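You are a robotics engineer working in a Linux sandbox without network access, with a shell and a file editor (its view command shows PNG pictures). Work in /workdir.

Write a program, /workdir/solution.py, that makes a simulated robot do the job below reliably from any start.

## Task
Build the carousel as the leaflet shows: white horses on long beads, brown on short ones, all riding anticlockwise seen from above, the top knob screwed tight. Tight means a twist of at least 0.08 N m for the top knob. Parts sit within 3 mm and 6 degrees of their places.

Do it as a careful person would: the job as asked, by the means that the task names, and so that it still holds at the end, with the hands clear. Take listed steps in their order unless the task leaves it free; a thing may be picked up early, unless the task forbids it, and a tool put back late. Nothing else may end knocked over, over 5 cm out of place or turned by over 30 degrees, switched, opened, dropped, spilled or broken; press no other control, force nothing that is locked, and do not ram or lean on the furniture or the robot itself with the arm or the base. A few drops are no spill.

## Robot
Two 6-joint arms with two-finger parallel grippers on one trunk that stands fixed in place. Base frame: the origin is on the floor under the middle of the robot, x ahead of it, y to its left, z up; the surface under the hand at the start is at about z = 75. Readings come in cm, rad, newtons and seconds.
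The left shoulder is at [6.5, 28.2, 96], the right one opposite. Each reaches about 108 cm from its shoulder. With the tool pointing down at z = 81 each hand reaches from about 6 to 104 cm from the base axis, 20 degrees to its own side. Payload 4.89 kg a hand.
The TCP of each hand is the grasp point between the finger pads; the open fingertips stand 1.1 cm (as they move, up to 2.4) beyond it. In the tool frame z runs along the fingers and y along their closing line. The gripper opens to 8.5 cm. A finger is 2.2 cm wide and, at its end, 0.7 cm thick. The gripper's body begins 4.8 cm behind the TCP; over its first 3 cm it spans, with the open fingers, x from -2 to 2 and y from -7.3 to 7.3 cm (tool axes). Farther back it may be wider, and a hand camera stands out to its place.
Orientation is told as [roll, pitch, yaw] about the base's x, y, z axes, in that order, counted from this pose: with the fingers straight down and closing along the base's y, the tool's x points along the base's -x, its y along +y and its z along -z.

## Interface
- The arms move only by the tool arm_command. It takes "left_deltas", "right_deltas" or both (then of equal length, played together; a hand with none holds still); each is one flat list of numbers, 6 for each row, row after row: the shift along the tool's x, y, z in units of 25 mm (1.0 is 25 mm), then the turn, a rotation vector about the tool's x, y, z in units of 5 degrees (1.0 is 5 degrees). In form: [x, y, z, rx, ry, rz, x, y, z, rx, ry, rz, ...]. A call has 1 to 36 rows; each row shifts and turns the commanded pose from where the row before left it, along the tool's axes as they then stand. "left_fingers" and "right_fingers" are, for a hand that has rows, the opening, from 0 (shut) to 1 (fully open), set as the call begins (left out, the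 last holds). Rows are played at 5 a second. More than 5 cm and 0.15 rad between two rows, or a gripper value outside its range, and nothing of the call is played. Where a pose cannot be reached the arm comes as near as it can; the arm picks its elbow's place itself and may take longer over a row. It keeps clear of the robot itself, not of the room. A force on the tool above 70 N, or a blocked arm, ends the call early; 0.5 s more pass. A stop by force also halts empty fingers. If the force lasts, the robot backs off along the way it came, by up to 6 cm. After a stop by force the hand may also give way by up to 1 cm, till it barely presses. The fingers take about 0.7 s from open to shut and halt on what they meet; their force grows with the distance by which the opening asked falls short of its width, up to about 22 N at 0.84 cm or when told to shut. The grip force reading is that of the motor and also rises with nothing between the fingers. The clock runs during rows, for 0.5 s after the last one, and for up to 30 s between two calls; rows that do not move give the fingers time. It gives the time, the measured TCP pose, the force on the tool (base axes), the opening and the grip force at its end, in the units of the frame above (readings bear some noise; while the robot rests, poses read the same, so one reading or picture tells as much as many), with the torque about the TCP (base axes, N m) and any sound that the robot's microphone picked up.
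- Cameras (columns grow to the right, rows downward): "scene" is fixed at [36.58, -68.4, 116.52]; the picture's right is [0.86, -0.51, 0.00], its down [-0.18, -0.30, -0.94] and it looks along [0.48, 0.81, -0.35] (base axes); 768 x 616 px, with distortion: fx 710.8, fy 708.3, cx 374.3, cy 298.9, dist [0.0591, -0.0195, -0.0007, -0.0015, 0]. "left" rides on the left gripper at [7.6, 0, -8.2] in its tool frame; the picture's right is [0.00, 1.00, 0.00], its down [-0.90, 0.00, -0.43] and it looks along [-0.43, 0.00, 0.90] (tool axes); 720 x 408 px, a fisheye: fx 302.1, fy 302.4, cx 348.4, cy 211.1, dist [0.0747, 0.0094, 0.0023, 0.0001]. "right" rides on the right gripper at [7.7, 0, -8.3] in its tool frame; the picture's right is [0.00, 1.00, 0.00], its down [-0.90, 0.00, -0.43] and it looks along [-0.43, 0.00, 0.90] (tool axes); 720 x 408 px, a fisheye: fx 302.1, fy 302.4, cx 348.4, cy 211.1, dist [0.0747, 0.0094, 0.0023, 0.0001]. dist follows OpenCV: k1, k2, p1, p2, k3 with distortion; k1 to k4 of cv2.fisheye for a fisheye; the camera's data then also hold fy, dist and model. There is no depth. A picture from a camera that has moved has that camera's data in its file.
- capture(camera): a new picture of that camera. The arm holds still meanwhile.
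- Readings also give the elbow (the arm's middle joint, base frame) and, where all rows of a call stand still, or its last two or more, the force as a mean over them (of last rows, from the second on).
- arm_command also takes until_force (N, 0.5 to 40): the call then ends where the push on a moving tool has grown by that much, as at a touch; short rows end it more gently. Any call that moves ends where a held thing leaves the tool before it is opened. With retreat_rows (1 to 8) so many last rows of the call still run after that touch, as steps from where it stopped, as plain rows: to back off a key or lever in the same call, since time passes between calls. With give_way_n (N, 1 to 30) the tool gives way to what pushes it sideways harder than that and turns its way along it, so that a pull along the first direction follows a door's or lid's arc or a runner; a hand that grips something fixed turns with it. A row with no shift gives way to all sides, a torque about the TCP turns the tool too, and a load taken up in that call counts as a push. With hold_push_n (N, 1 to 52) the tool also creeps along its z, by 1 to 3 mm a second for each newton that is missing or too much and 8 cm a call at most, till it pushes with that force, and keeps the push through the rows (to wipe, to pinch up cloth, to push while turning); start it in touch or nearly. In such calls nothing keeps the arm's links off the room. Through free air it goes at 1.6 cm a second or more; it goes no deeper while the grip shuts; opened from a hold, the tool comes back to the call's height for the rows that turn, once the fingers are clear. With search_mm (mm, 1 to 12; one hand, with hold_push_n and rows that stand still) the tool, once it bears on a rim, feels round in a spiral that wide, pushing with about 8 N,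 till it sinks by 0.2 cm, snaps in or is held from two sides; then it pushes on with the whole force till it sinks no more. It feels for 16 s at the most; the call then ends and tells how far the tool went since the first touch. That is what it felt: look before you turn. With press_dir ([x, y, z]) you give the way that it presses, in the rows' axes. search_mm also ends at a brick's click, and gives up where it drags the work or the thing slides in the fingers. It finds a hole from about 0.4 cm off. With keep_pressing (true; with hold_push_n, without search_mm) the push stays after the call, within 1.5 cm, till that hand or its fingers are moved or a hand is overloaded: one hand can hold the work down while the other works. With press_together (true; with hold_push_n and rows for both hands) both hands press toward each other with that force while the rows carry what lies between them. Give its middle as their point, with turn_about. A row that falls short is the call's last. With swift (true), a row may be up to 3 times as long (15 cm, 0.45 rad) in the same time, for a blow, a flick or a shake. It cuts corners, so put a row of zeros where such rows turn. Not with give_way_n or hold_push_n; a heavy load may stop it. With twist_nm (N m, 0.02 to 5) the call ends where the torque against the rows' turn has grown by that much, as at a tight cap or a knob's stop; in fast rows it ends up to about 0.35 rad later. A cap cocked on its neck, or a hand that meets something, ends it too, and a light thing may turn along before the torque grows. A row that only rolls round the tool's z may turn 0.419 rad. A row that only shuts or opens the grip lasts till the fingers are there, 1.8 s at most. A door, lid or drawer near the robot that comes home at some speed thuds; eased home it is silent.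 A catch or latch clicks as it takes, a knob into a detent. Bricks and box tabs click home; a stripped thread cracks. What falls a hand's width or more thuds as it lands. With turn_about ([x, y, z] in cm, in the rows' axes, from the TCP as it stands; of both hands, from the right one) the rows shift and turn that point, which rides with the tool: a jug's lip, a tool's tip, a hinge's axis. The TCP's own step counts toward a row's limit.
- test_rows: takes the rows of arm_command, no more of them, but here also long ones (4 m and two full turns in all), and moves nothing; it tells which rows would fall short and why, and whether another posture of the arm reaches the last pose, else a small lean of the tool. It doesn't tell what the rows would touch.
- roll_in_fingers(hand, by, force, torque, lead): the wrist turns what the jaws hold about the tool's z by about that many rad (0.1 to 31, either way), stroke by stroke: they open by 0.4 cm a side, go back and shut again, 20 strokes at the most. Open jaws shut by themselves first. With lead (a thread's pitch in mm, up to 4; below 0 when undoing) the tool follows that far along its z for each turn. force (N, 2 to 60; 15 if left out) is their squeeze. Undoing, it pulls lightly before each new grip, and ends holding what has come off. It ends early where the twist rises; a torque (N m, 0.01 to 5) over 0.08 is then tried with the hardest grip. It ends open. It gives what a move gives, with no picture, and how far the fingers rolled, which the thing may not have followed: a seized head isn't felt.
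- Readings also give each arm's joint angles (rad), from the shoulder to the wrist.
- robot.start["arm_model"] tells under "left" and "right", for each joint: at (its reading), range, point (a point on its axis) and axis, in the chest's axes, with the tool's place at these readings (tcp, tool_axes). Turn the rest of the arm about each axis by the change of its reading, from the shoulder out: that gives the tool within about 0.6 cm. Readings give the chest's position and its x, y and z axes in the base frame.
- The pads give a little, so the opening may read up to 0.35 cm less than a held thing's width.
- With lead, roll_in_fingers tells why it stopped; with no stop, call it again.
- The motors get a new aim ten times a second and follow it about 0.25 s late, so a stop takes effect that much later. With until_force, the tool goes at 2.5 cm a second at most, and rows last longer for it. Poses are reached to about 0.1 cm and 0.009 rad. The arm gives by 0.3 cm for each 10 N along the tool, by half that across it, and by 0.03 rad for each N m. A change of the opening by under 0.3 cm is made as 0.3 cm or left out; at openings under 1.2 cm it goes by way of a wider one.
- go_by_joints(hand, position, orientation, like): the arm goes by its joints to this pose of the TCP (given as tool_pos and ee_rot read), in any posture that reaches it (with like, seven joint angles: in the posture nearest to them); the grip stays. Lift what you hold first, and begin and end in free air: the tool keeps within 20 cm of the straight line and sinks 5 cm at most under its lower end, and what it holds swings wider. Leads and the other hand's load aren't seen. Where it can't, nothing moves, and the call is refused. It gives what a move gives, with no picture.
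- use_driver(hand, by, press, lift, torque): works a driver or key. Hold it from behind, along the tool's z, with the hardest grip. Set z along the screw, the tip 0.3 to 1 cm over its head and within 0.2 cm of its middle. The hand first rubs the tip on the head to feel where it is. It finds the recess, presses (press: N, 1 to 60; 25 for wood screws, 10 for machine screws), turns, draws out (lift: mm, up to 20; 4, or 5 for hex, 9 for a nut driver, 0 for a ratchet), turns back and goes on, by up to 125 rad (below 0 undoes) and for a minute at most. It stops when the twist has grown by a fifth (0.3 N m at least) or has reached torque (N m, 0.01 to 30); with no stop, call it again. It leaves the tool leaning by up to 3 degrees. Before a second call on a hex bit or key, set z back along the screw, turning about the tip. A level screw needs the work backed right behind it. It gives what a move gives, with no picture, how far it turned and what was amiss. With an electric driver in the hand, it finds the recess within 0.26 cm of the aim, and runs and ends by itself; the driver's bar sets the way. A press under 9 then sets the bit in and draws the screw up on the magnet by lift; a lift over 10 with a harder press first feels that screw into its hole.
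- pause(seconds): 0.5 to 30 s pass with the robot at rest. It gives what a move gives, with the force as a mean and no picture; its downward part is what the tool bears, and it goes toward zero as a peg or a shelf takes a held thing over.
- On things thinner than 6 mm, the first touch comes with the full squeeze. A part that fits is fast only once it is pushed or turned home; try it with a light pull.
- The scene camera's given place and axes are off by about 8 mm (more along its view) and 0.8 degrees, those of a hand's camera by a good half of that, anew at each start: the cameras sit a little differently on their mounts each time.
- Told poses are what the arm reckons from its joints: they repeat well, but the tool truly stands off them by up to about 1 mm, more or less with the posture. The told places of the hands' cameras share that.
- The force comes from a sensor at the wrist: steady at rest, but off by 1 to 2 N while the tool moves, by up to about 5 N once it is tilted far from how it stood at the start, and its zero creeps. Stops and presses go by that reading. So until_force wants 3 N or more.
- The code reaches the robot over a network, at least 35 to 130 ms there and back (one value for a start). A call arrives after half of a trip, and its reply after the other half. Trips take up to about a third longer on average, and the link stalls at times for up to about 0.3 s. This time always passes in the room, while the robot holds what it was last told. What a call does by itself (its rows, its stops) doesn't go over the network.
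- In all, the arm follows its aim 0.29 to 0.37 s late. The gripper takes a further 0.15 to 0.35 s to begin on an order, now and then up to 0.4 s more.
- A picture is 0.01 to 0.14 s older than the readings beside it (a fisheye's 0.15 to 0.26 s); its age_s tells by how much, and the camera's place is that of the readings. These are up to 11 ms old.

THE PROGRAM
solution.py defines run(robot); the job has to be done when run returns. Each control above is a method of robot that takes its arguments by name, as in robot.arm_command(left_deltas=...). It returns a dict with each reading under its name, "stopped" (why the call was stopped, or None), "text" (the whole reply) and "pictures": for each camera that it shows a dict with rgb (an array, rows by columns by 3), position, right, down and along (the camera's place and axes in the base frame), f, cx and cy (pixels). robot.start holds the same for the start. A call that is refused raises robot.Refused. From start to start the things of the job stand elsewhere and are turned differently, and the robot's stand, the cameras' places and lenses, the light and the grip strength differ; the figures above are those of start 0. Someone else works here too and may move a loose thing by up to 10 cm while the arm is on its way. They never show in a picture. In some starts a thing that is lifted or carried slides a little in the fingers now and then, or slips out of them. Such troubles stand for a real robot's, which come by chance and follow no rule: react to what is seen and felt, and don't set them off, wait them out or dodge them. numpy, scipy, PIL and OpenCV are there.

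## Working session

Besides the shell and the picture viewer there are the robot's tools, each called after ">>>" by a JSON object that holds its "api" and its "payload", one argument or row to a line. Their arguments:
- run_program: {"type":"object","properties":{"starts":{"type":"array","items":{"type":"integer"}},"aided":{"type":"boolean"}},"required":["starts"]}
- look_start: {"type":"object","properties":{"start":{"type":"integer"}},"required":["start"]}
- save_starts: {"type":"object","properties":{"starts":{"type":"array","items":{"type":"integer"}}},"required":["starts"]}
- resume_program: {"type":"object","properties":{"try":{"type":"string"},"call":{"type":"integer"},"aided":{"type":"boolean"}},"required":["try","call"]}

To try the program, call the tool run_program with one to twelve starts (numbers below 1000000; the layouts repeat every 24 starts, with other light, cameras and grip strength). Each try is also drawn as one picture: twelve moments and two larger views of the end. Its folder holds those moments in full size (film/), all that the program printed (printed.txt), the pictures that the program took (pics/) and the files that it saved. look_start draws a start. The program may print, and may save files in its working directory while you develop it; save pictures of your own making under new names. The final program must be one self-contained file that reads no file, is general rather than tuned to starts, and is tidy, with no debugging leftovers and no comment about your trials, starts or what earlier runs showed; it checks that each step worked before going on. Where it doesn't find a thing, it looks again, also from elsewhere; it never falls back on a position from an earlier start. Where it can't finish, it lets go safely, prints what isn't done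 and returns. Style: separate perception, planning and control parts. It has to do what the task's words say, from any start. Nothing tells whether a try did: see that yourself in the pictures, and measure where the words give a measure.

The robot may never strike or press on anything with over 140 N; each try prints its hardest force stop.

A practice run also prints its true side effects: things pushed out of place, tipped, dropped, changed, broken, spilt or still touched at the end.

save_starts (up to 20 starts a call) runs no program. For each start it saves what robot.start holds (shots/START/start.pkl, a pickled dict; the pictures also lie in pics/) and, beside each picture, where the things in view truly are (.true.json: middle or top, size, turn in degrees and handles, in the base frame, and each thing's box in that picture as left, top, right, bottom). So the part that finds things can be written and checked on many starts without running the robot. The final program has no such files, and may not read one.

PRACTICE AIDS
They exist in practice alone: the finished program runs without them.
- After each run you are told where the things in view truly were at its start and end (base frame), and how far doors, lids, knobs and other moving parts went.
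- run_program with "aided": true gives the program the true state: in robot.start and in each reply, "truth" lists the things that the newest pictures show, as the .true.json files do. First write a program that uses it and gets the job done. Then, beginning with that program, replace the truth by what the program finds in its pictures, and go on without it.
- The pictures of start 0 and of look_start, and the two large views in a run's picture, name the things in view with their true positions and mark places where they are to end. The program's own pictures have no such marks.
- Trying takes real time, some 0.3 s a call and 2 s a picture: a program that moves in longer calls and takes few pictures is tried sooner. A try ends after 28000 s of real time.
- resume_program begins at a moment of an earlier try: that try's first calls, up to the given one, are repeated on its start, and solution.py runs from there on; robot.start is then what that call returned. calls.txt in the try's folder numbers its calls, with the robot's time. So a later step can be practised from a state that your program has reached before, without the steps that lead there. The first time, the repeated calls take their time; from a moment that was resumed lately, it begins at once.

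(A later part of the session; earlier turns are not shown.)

```bash
cd /workdir; ls; ls dev src; wc -l src/* solution.py; cat build.py; grep -n "def sim\|true.json" dev/*.py | head -20; cat dev/fake2.py
```

```text
build.py
dev
pics
runs
shots
solution.py
src
src_old1
src_old2
src_old3
src_old4
src_old5
src_old6
start0
tr.py
v
dev:
aid.py
aid2.py
b1.py
c0.py
c1.py
c2.py
c3.py
cal004.pkl
cal005.pkl
col1.pkl
col1.py
col2.py
crop.py
data.py
e1.py
e10.py
e2.py
e3.py
e30.py
e31.py
e32.py
e33.py
e4.py
e5.py
e5lib.py
e6.py
e7.py
e8.py
e9.py
e_1.py
e_2.py
e_3.py
e_4.py
early.py
ed.py
exp.py
f1.py
f2.py
f3.py
f4.py
fake.py
fake2.py
h1.py
h2.py
k0.py
k1.py
k2.py
l1.py
l2.py
l3.py
lib.py
lk.py
m1.py
m2.py
meas.py
mont.py
o1.py
p1.py
p2.py
p3.py
p4.py
p5.py
p6.py
p7.py
q1.py
q2.py
q3.py
q4.py
q5.py
r1.py
r2.py
r3.py
r4.py
r5.py
r6.py
r7.py
r8.py
resume.py
s1.py
slip.py
sv.py
t1.py
t2.py
t3.py
var1.py
w1.py
xlib.py
ylib.py

src:
00_head.py
10_geometry.py
20_kit.py
30_camera.py
35_fit.py
40_find.py
45_close.py
50_planning.py
55_steps.py
60_control.py
65_builder.py
70_job.py
    12 src/00_head.py
   205 src/10_geometry.py
   309 src/20_kit.py
   153 src/30_camera.py
   154 src/35_fit.py
   143 src/40_find.py
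   135 src/45_close.py
   264 src/50_planning.py
   324 src/55_steps.py
   112 src/60_control.py
   189 src/65_builder.py
   359 src/70_job.py
  2434 solution.py
  4793 total
import glob,sys
files=sorted(glob.glob('/workdir/src/[0-9]*.py'))
def text(upto='99',extra=()):
    return ('\n\n\n'.join(open(f).read().strip('\n') for f in [f for f in files if f.split('/')[-1][:2]<=upto]+list(extra))+'\n')
def final():
    import re
    t='\n'.join(l for l in text().split('\n') if not l.endswith('# DEV'))
    t=t.replace(', np.sqrt(np.diag(doubt)) * spread)',')')
    return re.sub(r'\n{4,}','\n\n\n',t)
if __name__=='__main__':
    upto=sys.argv[1] if len(sys.argv)>1 else '99'
    open('/workdir/solution.py','w').write(final() if upto=='final' else text(upto,sys.argv[2:]))
    open('/workdir/dev/lib.py','w').write(text())
"""logic dry run: kinematics only, perception stubbed"""
import sys,pickle,os,time; sys.path[:0]=['/workdir/dev','/workdir']
import numpy as np, p1, lib as S
S.print=lambda *a:None if 'is built' in a[0] else print(*a)
exec(open('/workdir/dev/aid2.py').read(),S.__dict__)
class Fake:
    class Refused(Exception): pass
    def __init__(s,i):
        s.start=pickle.load(open(f'/workdir/shots/{i}/start.pkl','rb')); s.r=dict(s.start); s.r['text']=''; s.r['stopped']=None; s.want=0; s.turn=0; s.r['clock']=0; s.pics=0
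        s.P={h:S.Hand(s,h).pose for h in S.SIDES}
    def arm_command(s,**k):
        for h in S.SIDES:
            for r in np.reshape(k.get(h+'_deltas',[]),(-1,6)):
                assert np.linalg.norm(r[:3])*2.5<=5 and np.radians(np.linalg.norm(r[3:])*5)<=.15,r
                s.P[h]=s.P[h]@S.frame(r[:3]*2.5,S.rotation_of(np.radians(r[3:]*5))); s.r['clock']=round(s.r['clock']+.2,1)
                if S.joints_for(h,s.P[h])[1]<-.01: print('OUT OF REACH',h,s.P[h][:3,3],S.joints_for(h,s.P[h])[0])
                if 'hold_push_n' in k: s.turn+=np.radians(np.linalg.norm(r[3:])*5)
            s.r[h+'_tool_pos']=list(s.P[h][:3,3]); s.r[h+'_ee_rot']=list(S.Rotation.from_matrix(s.P[h][:3,:3]@S.TOOL_DOWN).as_euler('xyz'))
            if h+'_fingers' in k: s.r[h+'_grip_width']=k[h+'_fingers']*8.5 or s.want; s.r['clock']+=1
            s.r[h+'_torque']=[0,0,.17*(s.turn>38 and s.r[h+'_grip_width']<3)]
        s.r['clock']+=.6
        return dict(s.r)
    def pause(s,**k): s.r['clock']+=.6; return dict(s.r)
    def capture(s,camera): s.pics+=1; return dict(pictures=s.start['pictures'])
pinch=S.Hand.pinch
def p2(h,w): F.want=w; return pinch(h,w)
S.Hand.pinch=p2; S.keep=lambda *a:None
S.find_mount=lambda v:np.eye(4); S.find_board=lambda v:noisy(p1.sim(N)); S.find_leaflet=S.find_parts=S.find_deck_again=lambda *a:None
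S.examine=lambda w,t,v:t.pose; S.strayed=lambda *a:[]; S.measure_held=lambda v,k,p,i:i
S.measure_spindle=lambda w,v:w.centre+S.SPINDLE_TOP*S.UP; S.measure_deck=lambda w,v,doubt=0:w.deck.pose
FAULT=set()
def mp(w,v,s):
    bad=len(v)>1 and ('p',s,N) not in FAULT; FAULT.add(('p',s,N)) if bad else None
    return S.origin(w.socket(s))+13.6*S.UP+bad*np.array([.4,.3,0])
def ms(w,v,t):
    bad=1<len(v)<5 and t is w.stacks[N%4][-1] and ('h',N) not in FAULT; FAULT.add(('h',N)) if bad else None
    return 0.1*bad
S.measure_pole=mp; S.measure_seated=ms
SEED=int(os.environ.get('SEED',0))
def noisy(w):
    r=np.random.default_rng(SEED*100+N); S.RANDOM=r
    for t in w.things:
        if SEED and t.loose: t.pose=S.shifted(S.turned(t.pose,t.middle,S.about(S.UP,r.normal()*.03)),r.normal(size=3)*(.08,.08,0))
        if SEED and t.kind is S.LEAFLET: t.pose=S.shifted(t.pose,(r.uniform(-.4,.4),0,0))
    T=int(os.environ.get('TUMBLE',0))
    if T:
        hs=[t for t in w.things if 'horse' in t.kind.name and t.upright]; t=hs[r.integers(len(hs))]
        rest=t.kind.resting(2*np.pi)[T]
        for _ in range(200):
            t.pose=S.frame(t.middle*(1,1,0)+S.UP*75.9,S.about(S.UP,r.uniform(0,6.3)))@rest
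            if min(o.distance(S.apply(t.pose,t.kind.skin)).min() for o in w.things if o is not t)>0: break
    return w
for N in map(int,sys.argv[1].split(',')):
    os.makedirs(f'/tmp/dry{N}',exist_ok=True); os.chdir(f'/tmp/dry{N}'); os.system('rm -f log.txt'); F=Fake(N); t=time.time(); S.DEV['calls']=0
    S.run(F); L=open('log.txt').read()
    print(N,'clock %.0f calls %d pics %d cpu %.0f'%(F.r['clock'],S.DEV['calls'],F.pics,time.time()-t),{k:L.count(k) for k in('FETCH','DRAG','ASIDE','RIGHT','ROUND')},[l for l in L.split('\n') if l.startswith('HEADING')],[l for l in L.split('\n') if l.startswith('TROUBLE')],L[L.find('Traceback'):] if 'Traceback' in L else '',flush=True)
```

```bash
cd /workdir; cat src/00_head.py src/10_geometry.py src/20_kit.py
```

```text
"""Build the toy carousel with two arms and their hand cameras. Lengths are in cm, angles in rad."""

import contextlib
import functools
import itertools
from dataclasses import dataclass, field

import cv2
import numpy as np
from scipy import ndimage
from scipy.optimize import least_squares
from scipy.spatial.transform import Rotation
# =============================================================================
# GEOMETRY: frames, the kinematics of the arms and the shape of the gripper
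# =============================================================================

RANDOM = np.random.default_rng(0)
UP = np.array([0.0, 0.0, 1.0])
SIDES = {"left": 1, "right": -1}
TOOL_DOWN = np.diag([-1.0, 1.0, -1.0])

SHOULDER = np.array([6.0, 42.0, 96.0])
UPPER_ARM, FOREARM, WRIST_SIDE, WRIST_LINK, TOOL_LENGTH = 42.5, 39.2, 13.4, 10.0, 24.2
JOINT_LOW = np.array([-2.9, -1.6, 0.3, -1.1, 0.35, -3.02])
JOINT_HIGH = np.array([2.9, 1.9, 2.7, 4.7, 2.8, 3.02])
FULL_OPENING, PAD_HALF = 8.5, 1.1


def unit(v):
    return v / (np.linalg.norm(v, axis=-1, keepdims=True) + 1e-12)


def wrap(angle, period=2 * np.pi):
    return (angle + period / 2) % period - period / 2


def frame(position=(0.0, 0.0, 0.0), rotation=np.eye(3)):
    """Homogeneous transforms; leading axes of the arguments broadcast."""
    position, rotation = np.asarray(position, float), np.asarray(rotation, float)
    out = np.zeros(np.broadcast_shapes(position.shape[:-1], rotation.shape[:-2]) + (4, 4))
    out[..., :3, :3], out[..., :3, 3], out[..., 3, 3] = rotation, position, 1.0
    return out


def origin(pose):
    return pose[..., :3, 3]


def axis(pose, index):
    return pose[..., :3, index]


def inverse(pose):
    back = np.swapaxes(pose[..., :3, :3], -1, -2)
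    return frame(-(back @ pose[..., :3, 3:])[..., 0], back)


def apply(pose, points):
    """Points (n, 3) seen from the outer frame of one pose or of many."""
    return np.asarray(points, float) @ np.swapaxes(pose[..., :3, :3], -1, -2) + pose[..., None, :3, 3]


def shifted(pose, offset):
    return frame(origin(pose) + offset, pose[..., :3, :3])


def rotation_of(vector):
    vector = np.array(vector, float)
    return Rotation.from_rotvec(vector.reshape(-1, 3)).as_matrix().reshape(vector.shape + (3,))


def rotation_vector(rotation):
    return Rotation.from_matrix(rotation.reshape(-1, 3, 3)).as_rotvec().reshape(rotation.shape[:-1])


def about(direction, angle):
    return rotation_of(np.multiply.outer(angle, np.asarray(direction, float)))


def turned(pose, centre, rotation):
    """The pose after a rotation, given in base axes, about a point."""
    return frame(centre - rotation @ centre, rotation) @ pose


def swing_between(a, b):
    """The least rotation that takes direction a to direction b."""
    normal = np.cross(a, b)
    return rotation_of(unit(normal) * np.arctan2(np.linalg.norm(normal), a @ b))


def bearing(vector):
    return np.arctan2(vector[..., 1], vector[..., 0])


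def angle_between(a, b):
    return np.arccos(np.clip((unit(a) * unit(b)).sum(-1), -1.0, 1.0))


def tool_rotation(azimuth, tilt):
    """Fingers closing level, camera toward the azimuth; a positive tilt points the fingers that way."""
    return about(UP, azimuth) @ about((0, -1, 0), tilt) @ about(UP, np.pi) @ TOOL_DOWN


def arm_plane(side, first_joint):
    heading = -SIDES[side] * first_joint
    cos, sin, zero = np.cos(heading), np.sin(heading), np.zeros_like(heading)
    return np.stack([cos, sin, zero], -1), np.stack([-sin, cos, zero], -1) * SIDES[side]


def joints_for(side, tool):
    """Joint angles (elbow up) for tool poses, and how far they stay inside their ranges."""
    sign = SIDES[side]
    along = axis(tool, 2)
    wrist = origin(tool) - TOOL_LENGTH * along - SHOULDER * (1, sign, 1)
    offset = np.arcsin(np.minimum(1.0, WRIST_SIDE / np.linalg.norm(wrist[..., :2], axis=-1)))
    q1 = -sign * bearing(wrist) - offset
    ahead, outward = arm_plane(side, q1)
    pitch = np.arctan2(-(along * ahead).sum(-1), -along[..., 2])
    reach = (wrist * ahead).sum(-1) - WRIST_LINK * np.cos(pitch)
    height = wrist[..., 2] + WRIST_LINK * np.sin(pitch)
    bend = (reach ** 2 + height ** 2 - UPPER_ARM ** 2 - FOREARM ** 2) / (2 * UPPER_ARM * FOREARM)
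    q3 = np.arccos(np.clip(bend, -1.0, 1.0))
    q2 = np.arctan2(reach, height) - np.arctan2(FOREARM * np.sin(q3), UPPER_ARM + FOREARM * np.cos(q3))
    q5 = np.pi / 2 + np.arcsin(np.clip((along * outward).sum(-1), -1.0, 1.0))
    unrolled = np.sin(pitch)[..., None] * UP - np.cos(pitch)[..., None] * ahead
    q6 = -sign * np.arctan2((axis(tool, 0) * np.cross(along, unrolled)).sum(-1), (axis(tool, 0) * unrolled).sum(-1))
    joints = np.stack([q1, q2, q3, q2 + q3 - pitch, q5, q6], -1)
    return joints, np.minimum(joints - JOINT_LOW, JOINT_HIGH - joints).min(-1)


def arm_chain(side, joints):
    """Tool poses for joint angles, and the links as (start, end, radius)."""
    q1, q2, q3, q4, q5, q6 = (joints[..., i:i + 1] for i in range(6))
    ahead, outward = arm_plane(side, q1[..., 0])
    shoulder = SHOULDER * (1, SIDES[side], 1) + 0 * ahead
    elbow = shoulder + UPPER_ARM * (np.sin(q2) * ahead + np.cos(q2) * UP)
    forearm_end = elbow + FOREARM * (np.sin(q2 + q3) * ahead + np.cos(q2 + q3) * UP)
    pitch = q2 + q3 - q4
    link = np.cos(pitch) * ahead - np.sin(pitch) * UP
    along = -(np.sin(pitch) * ahead + np.cos(pitch) * UP) * np.sin(q5) - outward * np.cos(q5)
    across = -link * np.cos(q6) + SIDES[side] * np.cross(along, link) * np.sin(q6)
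    knee = forearm_end - WRIST_SIDE * outward
    wrist = knee + WRIST_LINK * link
    tool = frame(wrist + TOOL_LENGTH * along, np.stack([across, np.cross(along, across), along], -1))
    links = [(elbow - 13.8 * outward, elbow, 5.5), (elbow, forearm_end, 6.4),
             (forearm_end + 2 * outward, knee, 4.6), (knee - link, wrist + link, 4.6)]
    return tool, links


def spin_between(start, goal):
    return rotation_vector(goal[:3, :3] @ start[:3, :3].T)


def between(start, goal, share):
    """The pose, or the poses, a share of the straight way from start to goal."""
    shift = np.multiply.outer(share, origin(goal) - origin(start))
    spin = np.multiply.outer(share, spin_between(start, goal))
    return frame(origin(start) + shift, rotation_of(spin) @ start[:3, :3])


def straight(start, goal, step=4.0, turn=0.12):
    """Evenly spaced poses on the straight way from start (left out) to goal."""
    needed = max(np.linalg.norm(origin(goal) - origin(start)) / step, np.linalg.norm(spin_between(start, goal)) / turn)
    return between(start, goal, np.linspace(0, 1, 1 + max(1, int(np.ceil(needed))))[1:])


def circling(start, centre, angle, turn=0.06):
    """Poses that carry start round the vertical through centre."""
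    count = max(1, int(np.ceil(abs(angle) / turn)))
    return turned(start, centre, about(UP, angle * np.arange(1, count + 1) / count))


def swinging(side, start, goal, step=4.0, turn=0.135):
    """Poses from start (left out) to goal with all joints moving evenly."""
    first, last = joints_for(side, start)[0], joints_for(side, goal)[0]
    fine = arm_chain(side, np.linspace(first, last, 41))[0]
    shifts = np.linalg.norm(np.diff(origin(fine), axis=0), axis=1)
    spins = np.linalg.norm(rotation_vector((inverse(fine[:-1]) @ fine[1:])[:, :3, :3]), axis=1)
    count = max(1, int(np.ceil(40 * max(shifts.max() / step, spins.max() / turn))))
    return arm_chain(side, np.linspace(first, last, count + 1)[1:])[0]


def fingertip(opening):
    """How far the fingertips stand beyond the TCP."""
    return np.sqrt(5.71 ** 2 - (opening / 2 - 0.49) ** 2) - 3.2


def balls_along(start, end, radius, margin, half_width=0.0):
    """Balls (x, y, z, radius + margin) that fill a bar of the tool, which may be wide along x."""
    start, end = np.array(start, float), np.array(end, float)
    line = np.linspace(start, end, 2 + int(np.linalg.norm(end - start) / (0.45 + 0.6 * radius)))
    spread = max(0.0, half_width - radius)
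    across = np.linspace(-spread, spread, 1 + int(np.ceil(2 * spread / (0.5 + 0.6 * radius))))
    return [(x + dx, y, z, radius + margin) for x, y, z in line for dx in across]


@functools.lru_cache(maxsize=64)
def gripper_balls(opening, leeway=0.0):
    half, tip = opening / 2, fingertip(opening)
    pin = (0, np.interp(opening, (2, 5), (5.9, 6.3)), np.interp(opening, (2, 5, 8.5), (-6.4, -7.2, -8.4)))
    finger = [(x, half + y, tip, 0.1) for x in (-PAD_HALF, PAD_HALF) for y in (0, 0.7)]
    finger += balls_along((0, half + 0.35, tip - 0.35), (0, half + 0.35, tip - 3.4), 0.35, 0.1, PAD_HALF)
    finger += balls_along((0, half + 0.7, tip - 1.2), (0, half + 0.7, tip - 3.6), 0.6, 0.15)
    finger += balls_along((0, half + 0.9, tip - 4.45), (0, half + 2.3, tip - 4.45), 0.75, 0.2, 1.35)
    finger += balls_along((0, 1.27, -7.7), (0, half + 0.8, tip - 4.6), 0.6, 0.2, 1.95)
    finger += balls_along((0, half + 2.5, tip - 4.8), pin, 0.7, 0.25, 1.5)
    finger += balls_along(pin, (0, 3.5, -9.5), 1.3, 0.3)
    body = balls_along((0, -1.6, -5.6), (0, 1.6, -5.6), 0.8, 0.2, 1.6)
    body += balls_along((0, -2.4, -8.2), (0, 2.4, -8.2), 2.0, 0.3)
    body += balls_along((0, 0, -11.5), (0, 0, -24), 3.95, 0.4)
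    body += balls_along((-4.3, 0, -9.3), (-4.3, 0, -10.8), 2.0, 0.3)
    body += balls_along((3.7, 0, -12), (7, 0, -10.5), 0.7, 0.2)
    body += balls_along((8.1, -0.7, -9.7), (8.1, 0.7, -9.7), 1.5, 0.3)
    camera_edges = (8.8, -8.15), (6.2, -9.2), (7.6, -11.3), (9.9, -10.2)
    body += [(x, y, z, 0.35) for x, z in camera_edges for y in (-1.4, 0, 1.4)]
    finger = np.array(finger)
    return np.vstack([finger, finger * (1, -1, 1, 1), body]) - (0, 0, 0, leeway)
# =============================================================================
# THE KIT: shapes of the parts and of the board that they come on
# =============================================================================

TABLE_TOP, BOARD_TOP = 75.0, 75.9
BOARD_LOW, BOARD_HIGH = np.array([-24.0, -40.0]), np.array([10.0, 40.0])
SPINDLE_TOP, SOCKET_FLOOR, SOCKET_TOP, POLE_PIVOT = 18.2, 0.8, 2.2, 0.7
SOCKETS = frame(rotation=about(UP, np.radians([0, 90, 180, 270]))) @ frame((5.2, 0, 0))


class Solid:
    """An anticlockwise profile, swept round z as (r, z) or, given a thickness, drawn out along y as (x, z)."""
    CELL = 0.02

    def __init__(self, colour, profile, thickness=None, at=(0, 0, 0)):
        self.colour, self.thickness, self.at = colour, thickness, np.array(at, float)
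        self.profile = np.array(profile, float)
        self.corner, self.far_corner = self.profile.min(0) - self.CELL, self.profile.max(0) + self.CELL
        mask = np.zeros(((self.far_corner - self.corner) / self.CELL).astype(int)[::-1] + 2, np.uint8)
        cv2.fillPoly(mask, [np.round((self.profile - self.corner) / self.CELL).astype(np.int32)], 1)
        self.field = (ndimage.distance_transform_edt(1 - mask) - ndimage.distance_transform_edt(mask)).T * self.CELL
        self.corners = self.at + [(x, sign * (thickness / 2 if thickness else x), z)
                                  for x, z in self.profile for sign in (1, -1)]
        (x0, z0), (x1, z1) = self.profile.min(0), self.profile.max(0)
        self.low = self.at + ((x0, -thickness / 2, z0) if thickness else (-x1, -x1, z0))
        self.high = self.at + ((x1, thickness / 2, z1) if thickness else (x1, x1, z1))

    def distance(self, points):
        x, y, z = np.moveaxis(points - self.at, -1, 0)
        flat = np.stack([x if self.thickness else np.hypot(x, y), z], -1)
        inner = np.clip(flat, self.corner, self.far_corner)
        cell = ((inner - self.corner) / self.CELL + 0.5).astype(int)
        depth = self.field[cell[..., 0], cell[..., 1]]
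        beside = np.abs(y) - self.thickness / 2 if self.thickness else np.full(x.shape, -np.inf)
        outside = ((flat - inner) ** 2).sum(-1) + np.maximum(depth, 0) ** 2 + np.maximum(beside, 0) ** 2
        return np.sqrt(outside) + np.minimum(np.maximum(depth, beside), 0)

    def edges(self, eye, spacing):
        """Points where an outline may lie as seen from eye, with tangents and outward normals: (n, 3, 3)."""
        found = []
        lifted = np.insert(self.profile, 1, 0.0, axis=1)
        runs = np.roll(lifted, -1, 0) - lifted
        normals = unit(np.cross((0, 1, 0), runs))
        sideways = np.array([0.0, 1.0, 0.0])
        for start, run, normal, before in zip(lifted, runs, normals, np.roll(normals, 1, 0)):
            count = int(np.ceil(np.linalg.norm(run) / spacing))
            line = start + run * (np.arange(count)[:, None] + 0.5) / count
            convex = before @ run < 0
            if self.thickness:
                for side in (sideways, -sideways):
                    found += [(p + side * self.thickness / 2, run, normal + side) for p in line]
                ys = np.linspace(-0.35, 0.35, 1 + int(self.thickness / spacing)) * self.thickness
                found += [(start + y * sideways, sideways, normal + before) for y in ys if convex]
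                continue
            if convex and start[0] > 0:
                on_rim = int(np.clip(6.3 * start[0] / spacing, 14, 90))
                turns = about(UP, np.linspace(0, 2 * np.pi, on_rim, endpoint=False))
                found += list(np.array([start, sideways, normal + before]) @ turns.transpose(0, 2, 1))
            view = eye - self.at
            grazing = (normal @ start - normal[2] * view[2]) / (normal[0] * np.hypot(*view[:2]) + 1e-9)
            if normal[0] > 0.1 and abs(run[2]) > 0.25 and abs(grazing) < 1:
                for turn in about(UP, bearing(view) + np.arccos(grazing) * np.array([1, -1])):
                    found += [np.array([p, run, normal]) @ turn.T for p in line]
        found = np.array(found)
        found[:, 0] += self.at
        return found


def tube(colour, bore, radius, bottom, top, chamfer=0.0, at=(0, 0, 0)):
    rim = [(radius, bottom), (radius, top)]
    if chamfer:
        rim = [(radius - chamfer, bottom), (radius, bottom + chamfer), (radius, top - chamfer), (radius - chamfer, top)]
    return Solid(colour, [(bore, bottom), *rim, (bore, top)], at=at)


def horse(colour):
    rear = [(-2.22, 0), (-1.5, 0), (-1.15, 1.5), (-0.44, 1.5), (-0.44, 3.3), (-1.8, 3.45), (-2.22, 3.4)]
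    front = [(0.44, 1.5), (1.15, 1.5), (1.4, 0), (2.1, 0), (2.2, 3.0), (2.4, 4.0), (3.2, 3.9), (3.2, 4.4),
             (2.3, 5.2), (2.0, 5.6), (1.67, 5.2), (1.35, 3.93), (0.8, 3.3), (0.44, 3.3)]
    flank = [(-0.6, 1.5), (0.6, 1.5), (0.6, 3.3), (-0.6, 3.3)]
    tail = [(-2.9, 1.25), (-2.43, 2.3), (-2.1, 3.4), (-2.62, 3.25), (-2.92, 2.1)]
    return ([Solid(colour, rear, 1.5), Solid(colour, front, 1.5)]
            + [Solid(colour, plate, 0.3, (0, y, 0)) for plate in (flank, tail) for y in (-0.6, 0.6)])


@dataclass
class Pinch:
    """A way to hold a part: the point between the pads and the part's width there."""
    centre: tuple
    width: float
    closing: tuple = None       # None: any line across a round part
    floor: float = 0.0          # the pads stay above this height on the part
    depth: float = 1.0          # from the fingertips to the centre
    cost: float = 0.0


@dataclass(eq=False)
class Kind:
    """A shape with z along its hole and the origin at its foot."""
    name: str
    solids: list
    pinches: list = field(default_factory=list)
    count: int = 1
    period: float = 0.0         # the turn about z that leaves it looking the same; 0 if any does
    reversible: bool = False    # the same either way up
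    tumbles: tuple = ((np.pi / 2, 0, 0),)   # the rotations into its other stances, those that lay it flat first

    def __post_init__(self):
        self.low, self.high = np.min([s.low for s in self.solids], 0), np.max([s.high for s in self.solids], 0)
        self.middle, self.height = (self.low + self.high) / 2, self.high[2]
        self.radius = np.linalg.norm(self.high - self.middle)
        self.colour, self.round = self.solids[0].colour, not self.solids[0].thickness

    def distance(self, points):
        return np.min([solid.distance(points) for solid in self.solids], 0)

    def skin(self):
        """Points strewn over the surface."""
        points = RANDOM.uniform(self.low - 0.05, self.high + 0.05, (60000, 3))
        return points[np.abs(self.distance(points)) < 0.04][:900]

    def resting(self, step):
        """Poses, a step of yaw apart, in which the part can rest on level ground with its middle over the origin."""
        stances = [(frame(-self.middle * (1, 1, 0)), self.period or step)]
        for tumble in self.tumbles:
            lying = frame(rotation=rotation_of(tumble)) @ frame(-self.middle)
            lowest = min(apply(lying, solid.corners)[:, 2].min() for solid in self.solids)
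            stances.append((shifted(lying, -lowest * UP), np.pi if self.reversible else 2 * np.pi))
        yawed = [frame(rotation=about(UP, np.arange(0, span - 1e-6, step))) @ pose for pose, span in stances]
        return np.concatenate(yawed)

    def tops(self, up):
        """For each stance, the direction in the part's frame that then points up; of a round part's, the nearest."""
        tops = self.resting(2 * np.pi)[:, 2, :3]
        return np.hypot(tops[:, :1], tops[:, 1:2]) * unit(up * (1, 1, 0)) + tops[:, 2:] * UP if self.round else tops

    def turn_between(self, a, b):
        """How far two poses differ in rotation, leaving out turns that change nothing."""
        tilt = angle_between(axis(a, 2), axis(b, 2))
        spin = bearing(b[:3, :3].T @ swing_between(axis(a, 2), axis(b, 2)) @ axis(a, 0))
        tilt = min(tilt, np.pi - tilt) if self.reversible else tilt
        return max(tilt, abs(wrap(spin, self.period)) if self.period else 0)


HORSE_PINCHES = [Pinch((-0.35, 0, 1.1), 5.1, closing=(1, 0, 0), depth=0.1), Pinch((0, 0, 2.4), 1.5, closing=(0, 1, 0))]
HORSE_TUMBLES = ((np.pi / 2, 0, 0), (-np.pi / 2, 0, 0), (0, 1.3, 0), (0, -1.69, 0), (0, -2.67, 0))
BASE = Kind("base", [tube("blue", 0, 6.0, 0, 1.85), tube("wood", 0, 0.5, 2.0, 17.1),
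                     tube("steel", 0, 0.3, 17.0, SPINDLE_TOP, 0.1)], tumbles=())
DECK = Kind("deck", [tube("yellow", 0.56, 7.5, 0, SOCKET_FLOOR), tube("yellow", 0.56, 1.6, 0.5, 3.4)]
            + [tube("wood", 0.44, 0.9, SOCKET_FLOOR, SOCKET_TOP, at=at) for at in origin(SOCKETS)],
            [Pinch((0, 0, 2.4), 3.2, floor=0.9)], period=np.pi / 2, tumbles=())
COLUMN = Kind("column", [tube("teal", 0.58, 1.35, 0, 8.4)], [Pinch((0, 0, 4.2), 2.7), Pinch((0, 0, 6.8), 2.7)],
              reversible=True)
POLE = Kind("pole", [tube("gold", 0, 0.4, 0, 10.6, 0.08)], count=4, reversible=True,
            pinches=[Pinch((0, 0, 5.0), 0.8), Pinch((0, 0, 7.0), 0.8, cost=0.3), Pinch((0, 0, 9.2), 0.8, cost=0.8)])
LONG_BEAD = Kind("long bead", [tube("red", 0.48, 0.885, 0, 3.0, 0.11)], [Pinch((0, 0, 1.8), 1.8)],
                 count=2, reversible=True)
SHORT_BEAD = Kind("short bead", [tube("purple", 0.48, 0.885, 0, 1.4, 0.11)], [Pinch((0, 0, 0.9), 1.8)],
                  count=2, reversible=True)
WHITE_HORSE = Kind("white horse", horse("white"), HORSE_PINCHES, count=2, period=2 * np.pi, tumbles=HORSE_TUMBLES)
BROWN_HORSE = Kind("brown horse", horse("brown"), HORSE_PINCHES, count=2, period=2 * np.pi, tumbles=HORSE_TUMBLES)
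CANOPY = Kind("canopy", [Solid("striped", [(1.4, 0), (7.7, 0), (7.7, 1.33), (1.4, 2.85)]),
                         tube("wood", 0.56, 1.4, 1.2, 4.35)], [Pinch((0, 0, 3.7), 2.8, floor=2.8)], tumbles=())
KNOB = Kind("knob", [Solid("gold", [(0, 0), (0.9, 0), (0.9, 1.0), (1.4, 1.5), (1.4, 2.5), (0.15, 3.8), (0, 3.8)])],
            [Pinch((0, 0, 2.0), 2.8)], tumbles=((np.pi / 2, 0, 0), (1.25, 0, 0), (2.37, 0, 0)))
LOOSE_KINDS = [DECK, CANOPY, COLUMN, POLE, WHITE_HORSE, BROWN_HORSE, KNOB, LONG_BEAD, SHORT_BEAD]

OUTLINE = Kind("finished carousel", [tube("yellow", 0, 7.5, 2.2, 14.2), tube("wood", 0, 1.4, 0, SPINDLE_TOP)])
HOLDER = Kind("pole holder", [tube("wood", 0.44, 1.0, 0, 1.8)])
STOP = Kind("stop", [tube("wood", 0, 0.6, 0, 1.3)])
PEG = Kind("peg", [tube("wood", 0, 0.4, 0, 0.9)])
RAILS = Kind("rails", [Solid("wood", [(x, 0), (x + 0.6, 0), (x + 0.6, 0.6), (x, 0.6)], 4.5) for x in (-1.4, 0.8)])
SHEET = Kind("sheet", [Solid("white", [(0, -0.55), (0.26, -0.7), (14.9, 25.15), (14.64, 25.3)], 42)])
LEAFLET = Kind("leaflet on its stand",
               [Solid("white", [(-0.1, -1), (16, -1), (16, 25.5), (14.6, 25.5), (-0.1, -0.5)], 43)])
FIXTURES = ([(HOLDER, -11, y) for y in (10, 15, 20, 25)] + [(PEG, -11, y) for y in (31, -10, -15, -20, -25)]
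            + [(STOP, x, y) for x in (-4.8, 4.8) for y in (-4.8, 4.8)]
            + [(RAILS, x, y) for x in (-3.1, 5.0) for y in (-13, 13)] + [(LEAFLET, 15, 0)])


@dataclass
class Mating:
    """How a part goes on. Heights are above the base's foot."""
    seat: float             # of the part's foot when it is home
    entry: float            # where it meets the spindle, a socket or a pole
    mouth: float = 0.0      # the lower end of its hole, above its own foot
    lead: float = 0.7       # how far it goes in before it is surely guided
    tilts: tuple = (25, 62)  # of the tool, in degrees: the camera sees down the hole and the hand clears the shaft


MATINGS = {
    DECK: Mating(2.2, SPINDLE_TOP, lead=1.8, tilts=(48, 62)),
    COLUMN: Mating(5.6, SPINDLE_TOP, lead=1.8, tilts=(28, 62)),
    POLE: Mating(3.0, 4.4, tilts=(14, 62)),
    LONG_BEAD: Mating(4.4, 13.6, tilts=(36, 62)),
    SHORT_BEAD: Mating(4.4, 13.6, tilts=(36, 62)),
    WHITE_HORSE: Mating(5.9, 13.6, mouth=1.5, tilts=(36, 62)),
    BROWN_HORSE: Mating(4.3, 13.6, mouth=1.5, tilts=(36, 62)),
    CANOPY: Mating(12.8, SPINDLE_TOP, mouth=1.2, lead=1.8),
    KNOB: Mating(17.9, SPINDLE_TOP, lead=0.45),
}
STACKS = [(POLE, LONG_BEAD, WHITE_HORSE), (POLE, SHORT_BEAD, BROWN_HORSE)] * 2
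HORSE_LAG = 0.028       # the share of the deck's turn that a horse, loose on its pole, doesn't follow


@dataclass(eq=False)
class Thing:
    kind: Kind
    pose: np.ndarray
    loose: bool = True

    @property
    def middle(self):
        return apply(self.pose, [self.kind.middle])[0]

    @property
    def upright(self):
        return self.pose[2, 2] > 0.9

    @property
    def overturned(self):
        return self.pose[2, 2] < -0.5 and not self.kind.round

    @property
    def stance(self):
        """The number of the nearest of its kind's stances; 0 is upright."""
        return int(np.argmax(self.kind.tops(self.pose[2, :3]) @ self.pose[2, :3]))

    @property
    def movable(self):
        """Whether it is a part that can be set down somewhere else for a while."""
        return self.loose and self.kind not in (DECK, CANOPY) and not (self.kind is POLE and self.upright)

    def distance(self, points):
        return self.kind.distance(apply(inverse(self.pose), points))


class World:
    """What is known of the table: the board's place, every thing's pose and how far the carousel is built."""

    def __init__(self, base):
        self.board, self.base = base, Thing(BASE, base, loose=False)
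        self.things = [self.base] + [Thing(kind, base @ frame((x, y, 0)), loose=False) for kind, x, y in FIXTURES]
        self.carousel, self.stacks = [self.base], [[] for _ in SOCKETS]
        self.turn_to_come = 0.0

    @property
    def centre(self):
        return origin(self.base.pose)

    @property
    def deck(self):
        return self.of(DECK, loose=False)[0]

    def of(self, kind, loose=True):
        return [t for t in self.things if t.kind is kind and t.loose == loose]

    def socket(self, index):
        """A socket's place at the height of the base's foot, with x pointing outward."""
        return shifted(self.deck.pose @ SOCKETS[index], UP * (BOARD_TOP - self.deck.pose[2, 3]))

    def seat(self, kind, socket=None):
        """The pose of a part that is home; at a socket it will face anticlockwise once the deck has made its turn."""
        foot = self.base.pose if socket is None else self.socket(socket)
        return foot @ frame(MATINGS[kind].seat * UP, about(UP, np.pi / 2 + HORSE_LAG * self.turn_to_come))

    def mount(self, thing, socket):
        thing.loose = False
        self.carousel.append(thing)
        if socket is not None:
            self.stacks[socket].append(thing)

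    def unmount(self, thing, socket):
        thing.loose = True
        self.carousel.remove(thing)
        if socket is not None:
            self.stacks[socket].remove(thing)

    def move_carousel(self, shift=(0, 0, 0), turn=0.0):
        motion = shifted(turned(np.eye(4), self.centre, about(UP, turn)), np.multiply(shift, (1, 1, 0)))
        for thing in self.carousel:
            thing.pose = motion @ thing.pose @ frame(rotation=about(UP, 0.0 if thing.kind.round else -HORSE_LAG * turn))
        self.turn_to_come -= turn

    @contextlib.contextmanager
    def turned_by(self, turn):
        """For a while, the world as it would be after a turn of the deck."""
        self.move_carousel(turn=turn)
        yield
        self.move_carousel(turn=-turn)

    def off_board(self, points):
        """Signed level distance of points from the board's outline."""
        local = apply(inverse(self.board), points)[..., :2]
        return np.maximum(BOARD_LOW - local, local - BOARD_HIGH).max(-1)

    def ground(self, points):
        """The height of what a loose part would rest on at these points."""
        radius, top = (7.5, MATINGS[DECK].seat + SOCKET_FLOOR) if self.of(DECK, loose=False) else (6.0, 1.85)
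        on_carousel = np.linalg.norm((points - self.centre)[..., :2], axis=-1) < radius
        return np.where(self.off_board(points) < 0, BOARD_TOP + top * on_carousel, TABLE_TOP)

    def settled(self, thing, stance):
        """The pose next to a thing's own in which it rests on the ground in this stance."""
        kind, rotation = thing.kind, thing.pose[:3, :3]
        height = self.ground(thing.middle[None])[0] + apply(kind.resting(2 * np.pi)[stance], [kind.middle])[0, 2]
        rotation = swing_between(rotation @ kind.tops(rotation[2])[stance], UP) @ rotation
        return frame(thing.middle * (1, 1, 0) + height * UP - rotation @ kind.middle, rotation)
```

```bash
cd /workdir; cat src/50_planning.py
```

```text
# =============================================================================
# PLANNING: clearance, grasps and routes
# =============================================================================

PAD_GAP, AMPLE, LIFT = 0.22, 1.5, 2.6
AZIMUTHS = np.radians(np.arange(-180, 180, 12))
TILTS = np.radians([-45, -38, -30, -15, 0, 15, 30, 38, 45, 50, 55, 60])


def load_balls(kind, in_hand):
    """Balls, in the tool's frame, that fill a held part."""
    step = 0.8 if kind.high[0] < 4 else 1.3
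    spans = [np.linspace(low + 0.3, high - 0.3, 2 + int((high - low - 0.6) / step))
             for low, high in zip(kind.low, kind.high)]
    grid = np.stack(np.meshgrid(*spans), -1).reshape(-1, 3)
    depth = kind.distance(grid)
    shell = grid[(depth < 0.1) & (depth > -step)]
    return np.c_[apply(in_hand, shell), np.full(len(shell), 0.45)]


def clearances(world, side, tools, balls, skip=()):
    """Room between the arm and the ground and each thing, (poses, things + 1); negative if out of reach."""
    joints, slack = joints_for(side, tools)
    things = [t for t in world.things if t not in skip]
    room = np.full((len(tools), len(things) + 1), AMPLE)
    room[slack <= 0] = -9.0
    able = np.nonzero(slack > 0)[0]
    if not len(able):
        return room
    points, radii = [apply(tools[able], balls[:, :3])], [balls[:, 3]]
    for (start, end, radius), count in zip(arm_chain(side, joints[able])[1], (2, 10, 6, 5)):
        points.append(np.linspace(start, end, count, axis=1))
        radii.append(np.full(count, radius + 0.8))
    points, radii = np.concatenate(points, 1), np.concatenate(radii)
    beside, above = world.off_board(points), points[..., 2] - BOARD_TOP
    to_board = np.where((beside > 0) & (above > 0), np.hypot(beside, above), np.maximum(beside, above))
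    room[able, 0] = (np.minimum(to_board, points[..., 2] - TABLE_TOP) - radii).min(1)
    reach = radii[:, None] + AMPLE
    poses, corners = np.array([t.pose for t in things]), np.array([(t.kind.low, t.kind.high) for t in things])
    middles, halves = apply(poses, corners).mean(1), (np.abs(poses[:, :3, :3]) * np.diff(corners, axis=1) / 2).sum(2)
    lows, highs = (middles - halves)[:, None], (middles + halves)[:, None]
    overlap = ((points.min(0) - reach < highs) & (points.max(0) + reach > lows)).all(2)
    for index in np.nonzero(overlap.any(1))[0]:
        near = np.nonzero(overlap[index])[0]
        rows, cols = np.nonzero((np.abs(points[:, near] - middles[index]) < halves[index] + reach[near]).all(2))
        if len(rows):
            gaps = things[index].distance(points[rows, near[cols]]) - radii[near[cols]]
            np.minimum.at(room[:, index + 1], able[rows], gaps)
    return room


def crowding(world, side, tools, balls, skip=(), sweep=np.zeros((1, 3))):
    """Cost of tool poses, each swept through some offsets: infinite if one touches a thing or is out of reach."""
    swept = shifted(tools[:, None], sweep)
    joints, slack = joints_for(side, swept)
    slack, live = slack.min(1), np.nonzero(slack.min(1) > 0)[0]
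    strain = (0.6 * (joints[:, 0, 4] - np.pi / 2) ** 2 + 2 * np.maximum(0, 0.8 - joints[..., 2].min(1))
              + 0.05 * np.maximum(0, -SIDES[side] * tools[:, 1, 3] - 8))
    room = clearances(world, side, swept[live, 0], balls, skip)
    live, room = live[room.min(1) > 0], room[room.min(1) > 0]
    if len(live) and swept.shape[1] > 1:
        rest = clearances(world, side, swept[live, 1:].reshape(-1, 4, 4), balls, skip)
        room = np.minimum(room, rest.reshape(len(live), swept.shape[1] - 1, -1).min(1))
    cost = np.full(len(tools), np.inf)
    tight = np.where(room > 0, np.exp(-np.abs(room) / 0.35) - np.exp(-AMPLE / 0.35), np.inf)
    cost[live] = np.maximum(tight, 0).sum(1) + np.exp(-slack[live] / 0.04) + strain[live]
    return cost


def way_out(world, side, tool, opening, leeway=0.0):
    """For open fingers round a part: the cheapest straight way in and out, as cost and offset."""
    along = axis(tool, 2)
    ways = 4.5 * unit(np.array([UP - along, -along, UP, 0.25 * UP - unit(along * (1, 1, 0))]))
    sweep = ways[:, None] * np.linspace(0, 1, 6)[:, None]
    costs = crowding(world, side, np.array([tool] * len(ways)), gripper_balls(opening, leeway), sweep=sweep)
    costs += 0.05 * np.arange(len(ways))
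    return costs.min(), ways[costs.argmin()]


@dataclass
class Grasp:
    side: str
    pinch: Pinch
    tool: np.ndarray
    opening: float
    cost: float
    way: np.ndarray = None


def overhang(tools, width):
    """How far the pads reach below the origin of the frame that the tool poses are in; negative if they end above."""
    corners = [(x, side * (width / 2 + 1.4), fingertip(width)) for x in (-PAD_HALF, PAD_HALF) for side in (1, -1)]
    return -apply(tools, corners)[..., 2].min(-1)


def pinch_poses(world, thing, pinch):
    """Tool poses that take this pinch, with the pads clear of the ground now and, if possible, once it is righted."""
    rotation, centre = thing.pose[:3, :3], apply(thing.pose, [pinch.centre])[0]
    if pinch.closing is None and thing.upright:
        lines = [about(UP, azimuth)[:, 1] for azimuth in AZIMUTHS]
    else:
        line = unit(np.cross(UP, rotation[:, 2])) if pinch.closing is None else rotation @ pinch.closing
        lines = [line, -line] if abs(line[2]) < (0.55 if thing.overturned else 0.4) else []
    tools = []
    tip = fingertip(pinch.width)
    for line, tilt in itertools.product(lines, TILTS):
        level = tool_rotation(bearing(line) + np.pi / 2, tilt)
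        aim = swing_between(level[:, 1], line * np.sign(line @ level[:, 1])) @ level
        corners = centre + np.array([(x, 0, pinch.depth) for x in (-PAD_HALF, PAD_HALF)]) @ aim.T
        shift = np.zeros(3)
        if thing.overturned:
            far_flank = rotation[:, 1] * np.sign(aim[:, 2] @ rotation[:, 1])
            shift -= far_flank * max(0.0, ((corners - centre) @ far_flank).max() + PAD_GAP - thing.kind.high[1])
        elif not thing.upright and aim[:, 2] @ rotation[:, 2] < -0.5:
            lowest = apply(inverse(thing.pose), corners)[:, 2].min()
            shift += rotation[:, 2] * np.clip(0.1 + pinch.floor - lowest, 0.0, 0.15)
        floor = world.ground(centre[None])[0] if not thing.upright else thing.pose[2, 3] + pinch.floor
        sag = abs(line[2]) * (pinch.width / 2 + 1.5)
        shift += UP * max(0.0, floor + PAD_GAP + sag - (corners + shift)[:, 2].min())
        tools.append(frame(centre + shift - (tip - pinch.depth) * aim[:, 2], aim))
    return np.array(tools).reshape(-1, 4, 4)


def find_grasps(world, thing, wanted):
    """The grasps with room for the open fingers, among those that wanted(tools in the part's frame, pinch) allows."""
    grasps = []
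    for pinch in thing.kind.pinches:
        tools = pinch_poses(world, thing, pinch)
        tools = tools[wanted(inverse(thing.pose) @ tools, pinch)]
        makes = [(1.5, 0.0, 0.0), (0.8, 0.0, 1.0)] + [(1.0, 0.22, 1.8)] * (not thing.upright and pinch.width > 1)
        for side, (spare, higher, penalty) in itertools.product(SIDES, makes):
            poses, opening = shifted(tools, higher * UP), pinch.width + spare
            costs = crowding(world, side, poses, gripper_balls(opening)) + penalty + pinch.cost
            grasps += [Grasp(side, pinch, tool, opening, cost) for tool, cost in zip(poses, costs) if cost < np.inf]
    return grasps


def close_on(thing, tips):
    """For pads whose ends are at these poses: the tool centred on the part, the width held, and the grip's flaws."""
    local = apply(inverse(tips) @ thing.pose, thing.kind.skin).astype(np.float32)
    spanned = (np.abs(local[..., 0]) < PAD_HALF) & (local[..., 2] < 0) & (local[..., 2] > -3.6)
    contacts = []
    for sign in (1, -1):
        outward = np.where(spanned, sign * local[..., 1], -9.0)
        touching = spanned & (outward > outward.max(1, keepdims=True) - 0.08)
        contacts.append((local * touching[..., None]).sum(1) / np.maximum(1, touching.sum(1))[:, None])
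    contacts = np.array(contacts)
    span, centre = contacts[0] - contacts[1], contacts.mean(0)
    widths = np.clip(span[:, 1] + 0.05, 0.5, 8.0)
    hold = np.minimum(PAD_HALF - np.abs(contacts[..., 0]), -contacts[..., 2]).min(0)
    skew = (span[:, 0] ** 2 + span[:, 2] ** 2) / widths ** 2
    flaws = 6 * np.maximum(0, 0.55 - hold) + 12 * skew + 5 * np.maximum(0, widths - 5.4)
    tools = tips @ frame(centre * (0, 1, 0) - fingertip(widths)[:, None] * UP)
    return tools, widths, apply(inverse(thing.pose) @ tips, centre[:, None])[:, 0], flaws


def search_grasps(world, thing, side):
    """Grasps of any make for a part in an awkward place, found by trial and refinement."""
    def tips_of(trials):
        lean = about(UP, trials[:, 0]) @ about((1, 0, 0), trials[:, 2])
        return frame(thing.middle + trials[:, 3:], lean @ tool_rotation(0.0, trials[:, 1]))

    scale = np.array([1.0, 0.6, 0.25, *[0.45 * thing.kind.radius] * 3])
    trials = RANDOM.normal(size=(30000, 6)) * scale * (9, 1, 1, 1, 1, 1)
    for blur in (0.25, 0.18, 0.12, 0.08, 0.05, 0.03, 0.0):
        tips = tips_of(trials)
        slack = joints_for(side, shifted(tips @ frame(-2 * UP), np.array([[0 * UP], [(LIFT + 1) * UP]])))[1].min(0)
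        kept = np.nonzero((slack > 0.02) & (tips[:, 2, 3] > world.ground(origin(tips)) + 0.3))[0][:3000]
        batches = [close_on(thing, batch) for batch in np.array_split(tips[kept], 6)]
        tools, widths, centres, flaws = map(np.concatenate, zip(*batches))
        costs, openings = np.full(len(kept), np.inf), np.round(2 * widths + 2.4) / 2
        for opening in np.unique(openings[flaws < 3]):
            rows = np.nonzero((openings == opening) & (flaws < 3))[0][:640]
            room = clearances(world, side, tools[rows], gripper_balls(min(opening, FULL_OPENING))).min(1)
            cramp = np.interp(room, (-9, 0.12, 0.5), (200, 2, 0))
            costs[rows] = flaws[rows] + cramp + np.exp(-slack[kept[rows]] / 0.04)
        elite = np.argsort(costs)[:min(40, np.isfinite(costs).sum())]
        best = trials[kept[elite]]
        trials = np.concatenate([best] + [best + blur * scale * RANDOM.normal(size=best.shape) for _ in range(15)])
    grasps = [Grasp(side, Pinch(tuple(centres[i]), widths[i]), tools[i], openings[i], 1 + flaws[i])
              for i in elite if flaws[i] < 2.2]
    for grasp in grasps:
        grasp.cost += crowding(world, side, grasp.tool[None], gripper_balls(grasp.opening))[0]
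    return [grasp for grasp in grasps if grasp.cost < np.inf]


def price_grasp(world, thing, grasp):
    """Finds a grasp's way in, and adds to its cost what that way and the lift take."""
    if grasp.way is None:
        static = crowding(world, grasp.side, grasp.tool[None], gripper_balls(grasp.opening))[0]
        cost, grasp.way = way_out(world, grasp.side, grasp.tool, grasp.opening)
        lift = crowding(world, grasp.side, grasp.tool[None], gripper_balls(grasp.pinch.width), [thing],
                        np.linspace(0, LIFT + 1, 4)[:, None] * UP)[0]
        grasp.cost += max(cost, lift) - static
    return grasp.cost


@dataclass
class Drop:
    """Where a held part goes: the tool's pose there, the height it comes down from, the way out."""
    tool: np.ndarray
    part: np.ndarray
    rise: float
    opening: float
    way: np.ndarray
    cost: float


def find_drops(world, side, thing, in_hand, width, seats, rise, prices=0.0, leeway=0.0):
    """The best few ways to lower a held part from rise above onto one of the seats, and to let go of it."""
    tools = seats @ inverse(in_hand)
    floors = np.where(seats[:, 2, 2] > 0.9, seats[:, 2, 3], world.ground(origin(seats)))
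    falls = np.clip(floors + overhang(tools, width) + 0.18, 0.0, None if thing.kind.round else 0.2)
    tools = shifted(tools, falls[:, None] * UP)
    column = np.linspace(0, rise, 2 + int(rise / 1.2))[:, None] * UP
    costs = prices + crowding(world, side, tools, gripper_balls(width, leeway), [thing], column)
    drops, before = [], thing.pose
    for index in np.argsort(costs)[:8]:
        thing.pose = seats[index]
        for spare, penalty in ((1.4, 0.0), (0.7, 1.0)) if costs[index] < np.inf and len(drops) < 3 else ():
            cost, way = way_out(world, side, tools[index], width + spare, leeway)
            if cost < np.inf:
                drops.append(Drop(tools[index], seats[index], rise, width + spare, way, costs[index] + cost + penalty))
                break
    thing.pose = before
    return drops


def raised(side, tool, height, back):
    """The tool lifted to a height and drawn toward its shoulder, or None if the arm can't."""
    inward = unit((SHOULDER * (1, SIDES[side], 1) - origin(tool)) * (1, 1, 0))
    goal = shifted(tool, UP * max(0.0, height - tool[2, 3]) + back * inward)
    return goal if joints_for(side, goal)[1] > 0 else None


def refined(start, poses, step=1.0):
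    return np.concatenate([straight(a, b, step, 0.05) for a, b in zip([start, *poses], poses)])


def find_route(world, side, start, goal, balls, skip=()):
    """Poses from start to goal: direct if there is room, else up, across and down with a halt at the corners."""
    ends = clearances(world, side, np.array([start, goal]), balls, skip)

    def is_free(first, poses, margin):
        fine = refined(first, poses)
        gaps = np.linalg.norm(origin(fine)[:, None] - np.array([origin(start), origin(goal)]), axis=2)
        needed = np.minimum(margin, (np.minimum(ends, margin) - 0.15 + 0.03 * gaps[..., None]).min(1))
        return (clearances(world, side, fine, balls, skip) > np.maximum(needed, -1.0)).all()

    for margin in (1.2, 0.3):
        for height, back in [(0, 0)] + [(h, b) for b in (0, 8, 16, 26) for h in (88, 93, 98, 104, 111)]:
            legs = []
            for end in (start, goal):
                tops = [raised(side, end, height, b) for b in (0, back)]
                ways = [straight(end, top, 2.5) for top in tops if top is not None]
                legs.append(next((way for way in ways if is_free(end, way, margin)), None))
            if legs[0] is None or legs[1] is None:
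                continue
            across = swinging(side, legs[0][-1], legs[1][-1])
            if is_free(legs[0][-1], across, margin):
                up, down = (np.concatenate([leg, leg[-1:]]) if np.abs(leg[-1] - end).max() > 1e-6 else leg[:0]
                            for leg, end in zip(legs, (start, goal)))
                return np.concatenate([up, across, down[:-1][::-1], [goal]])
    return None
```

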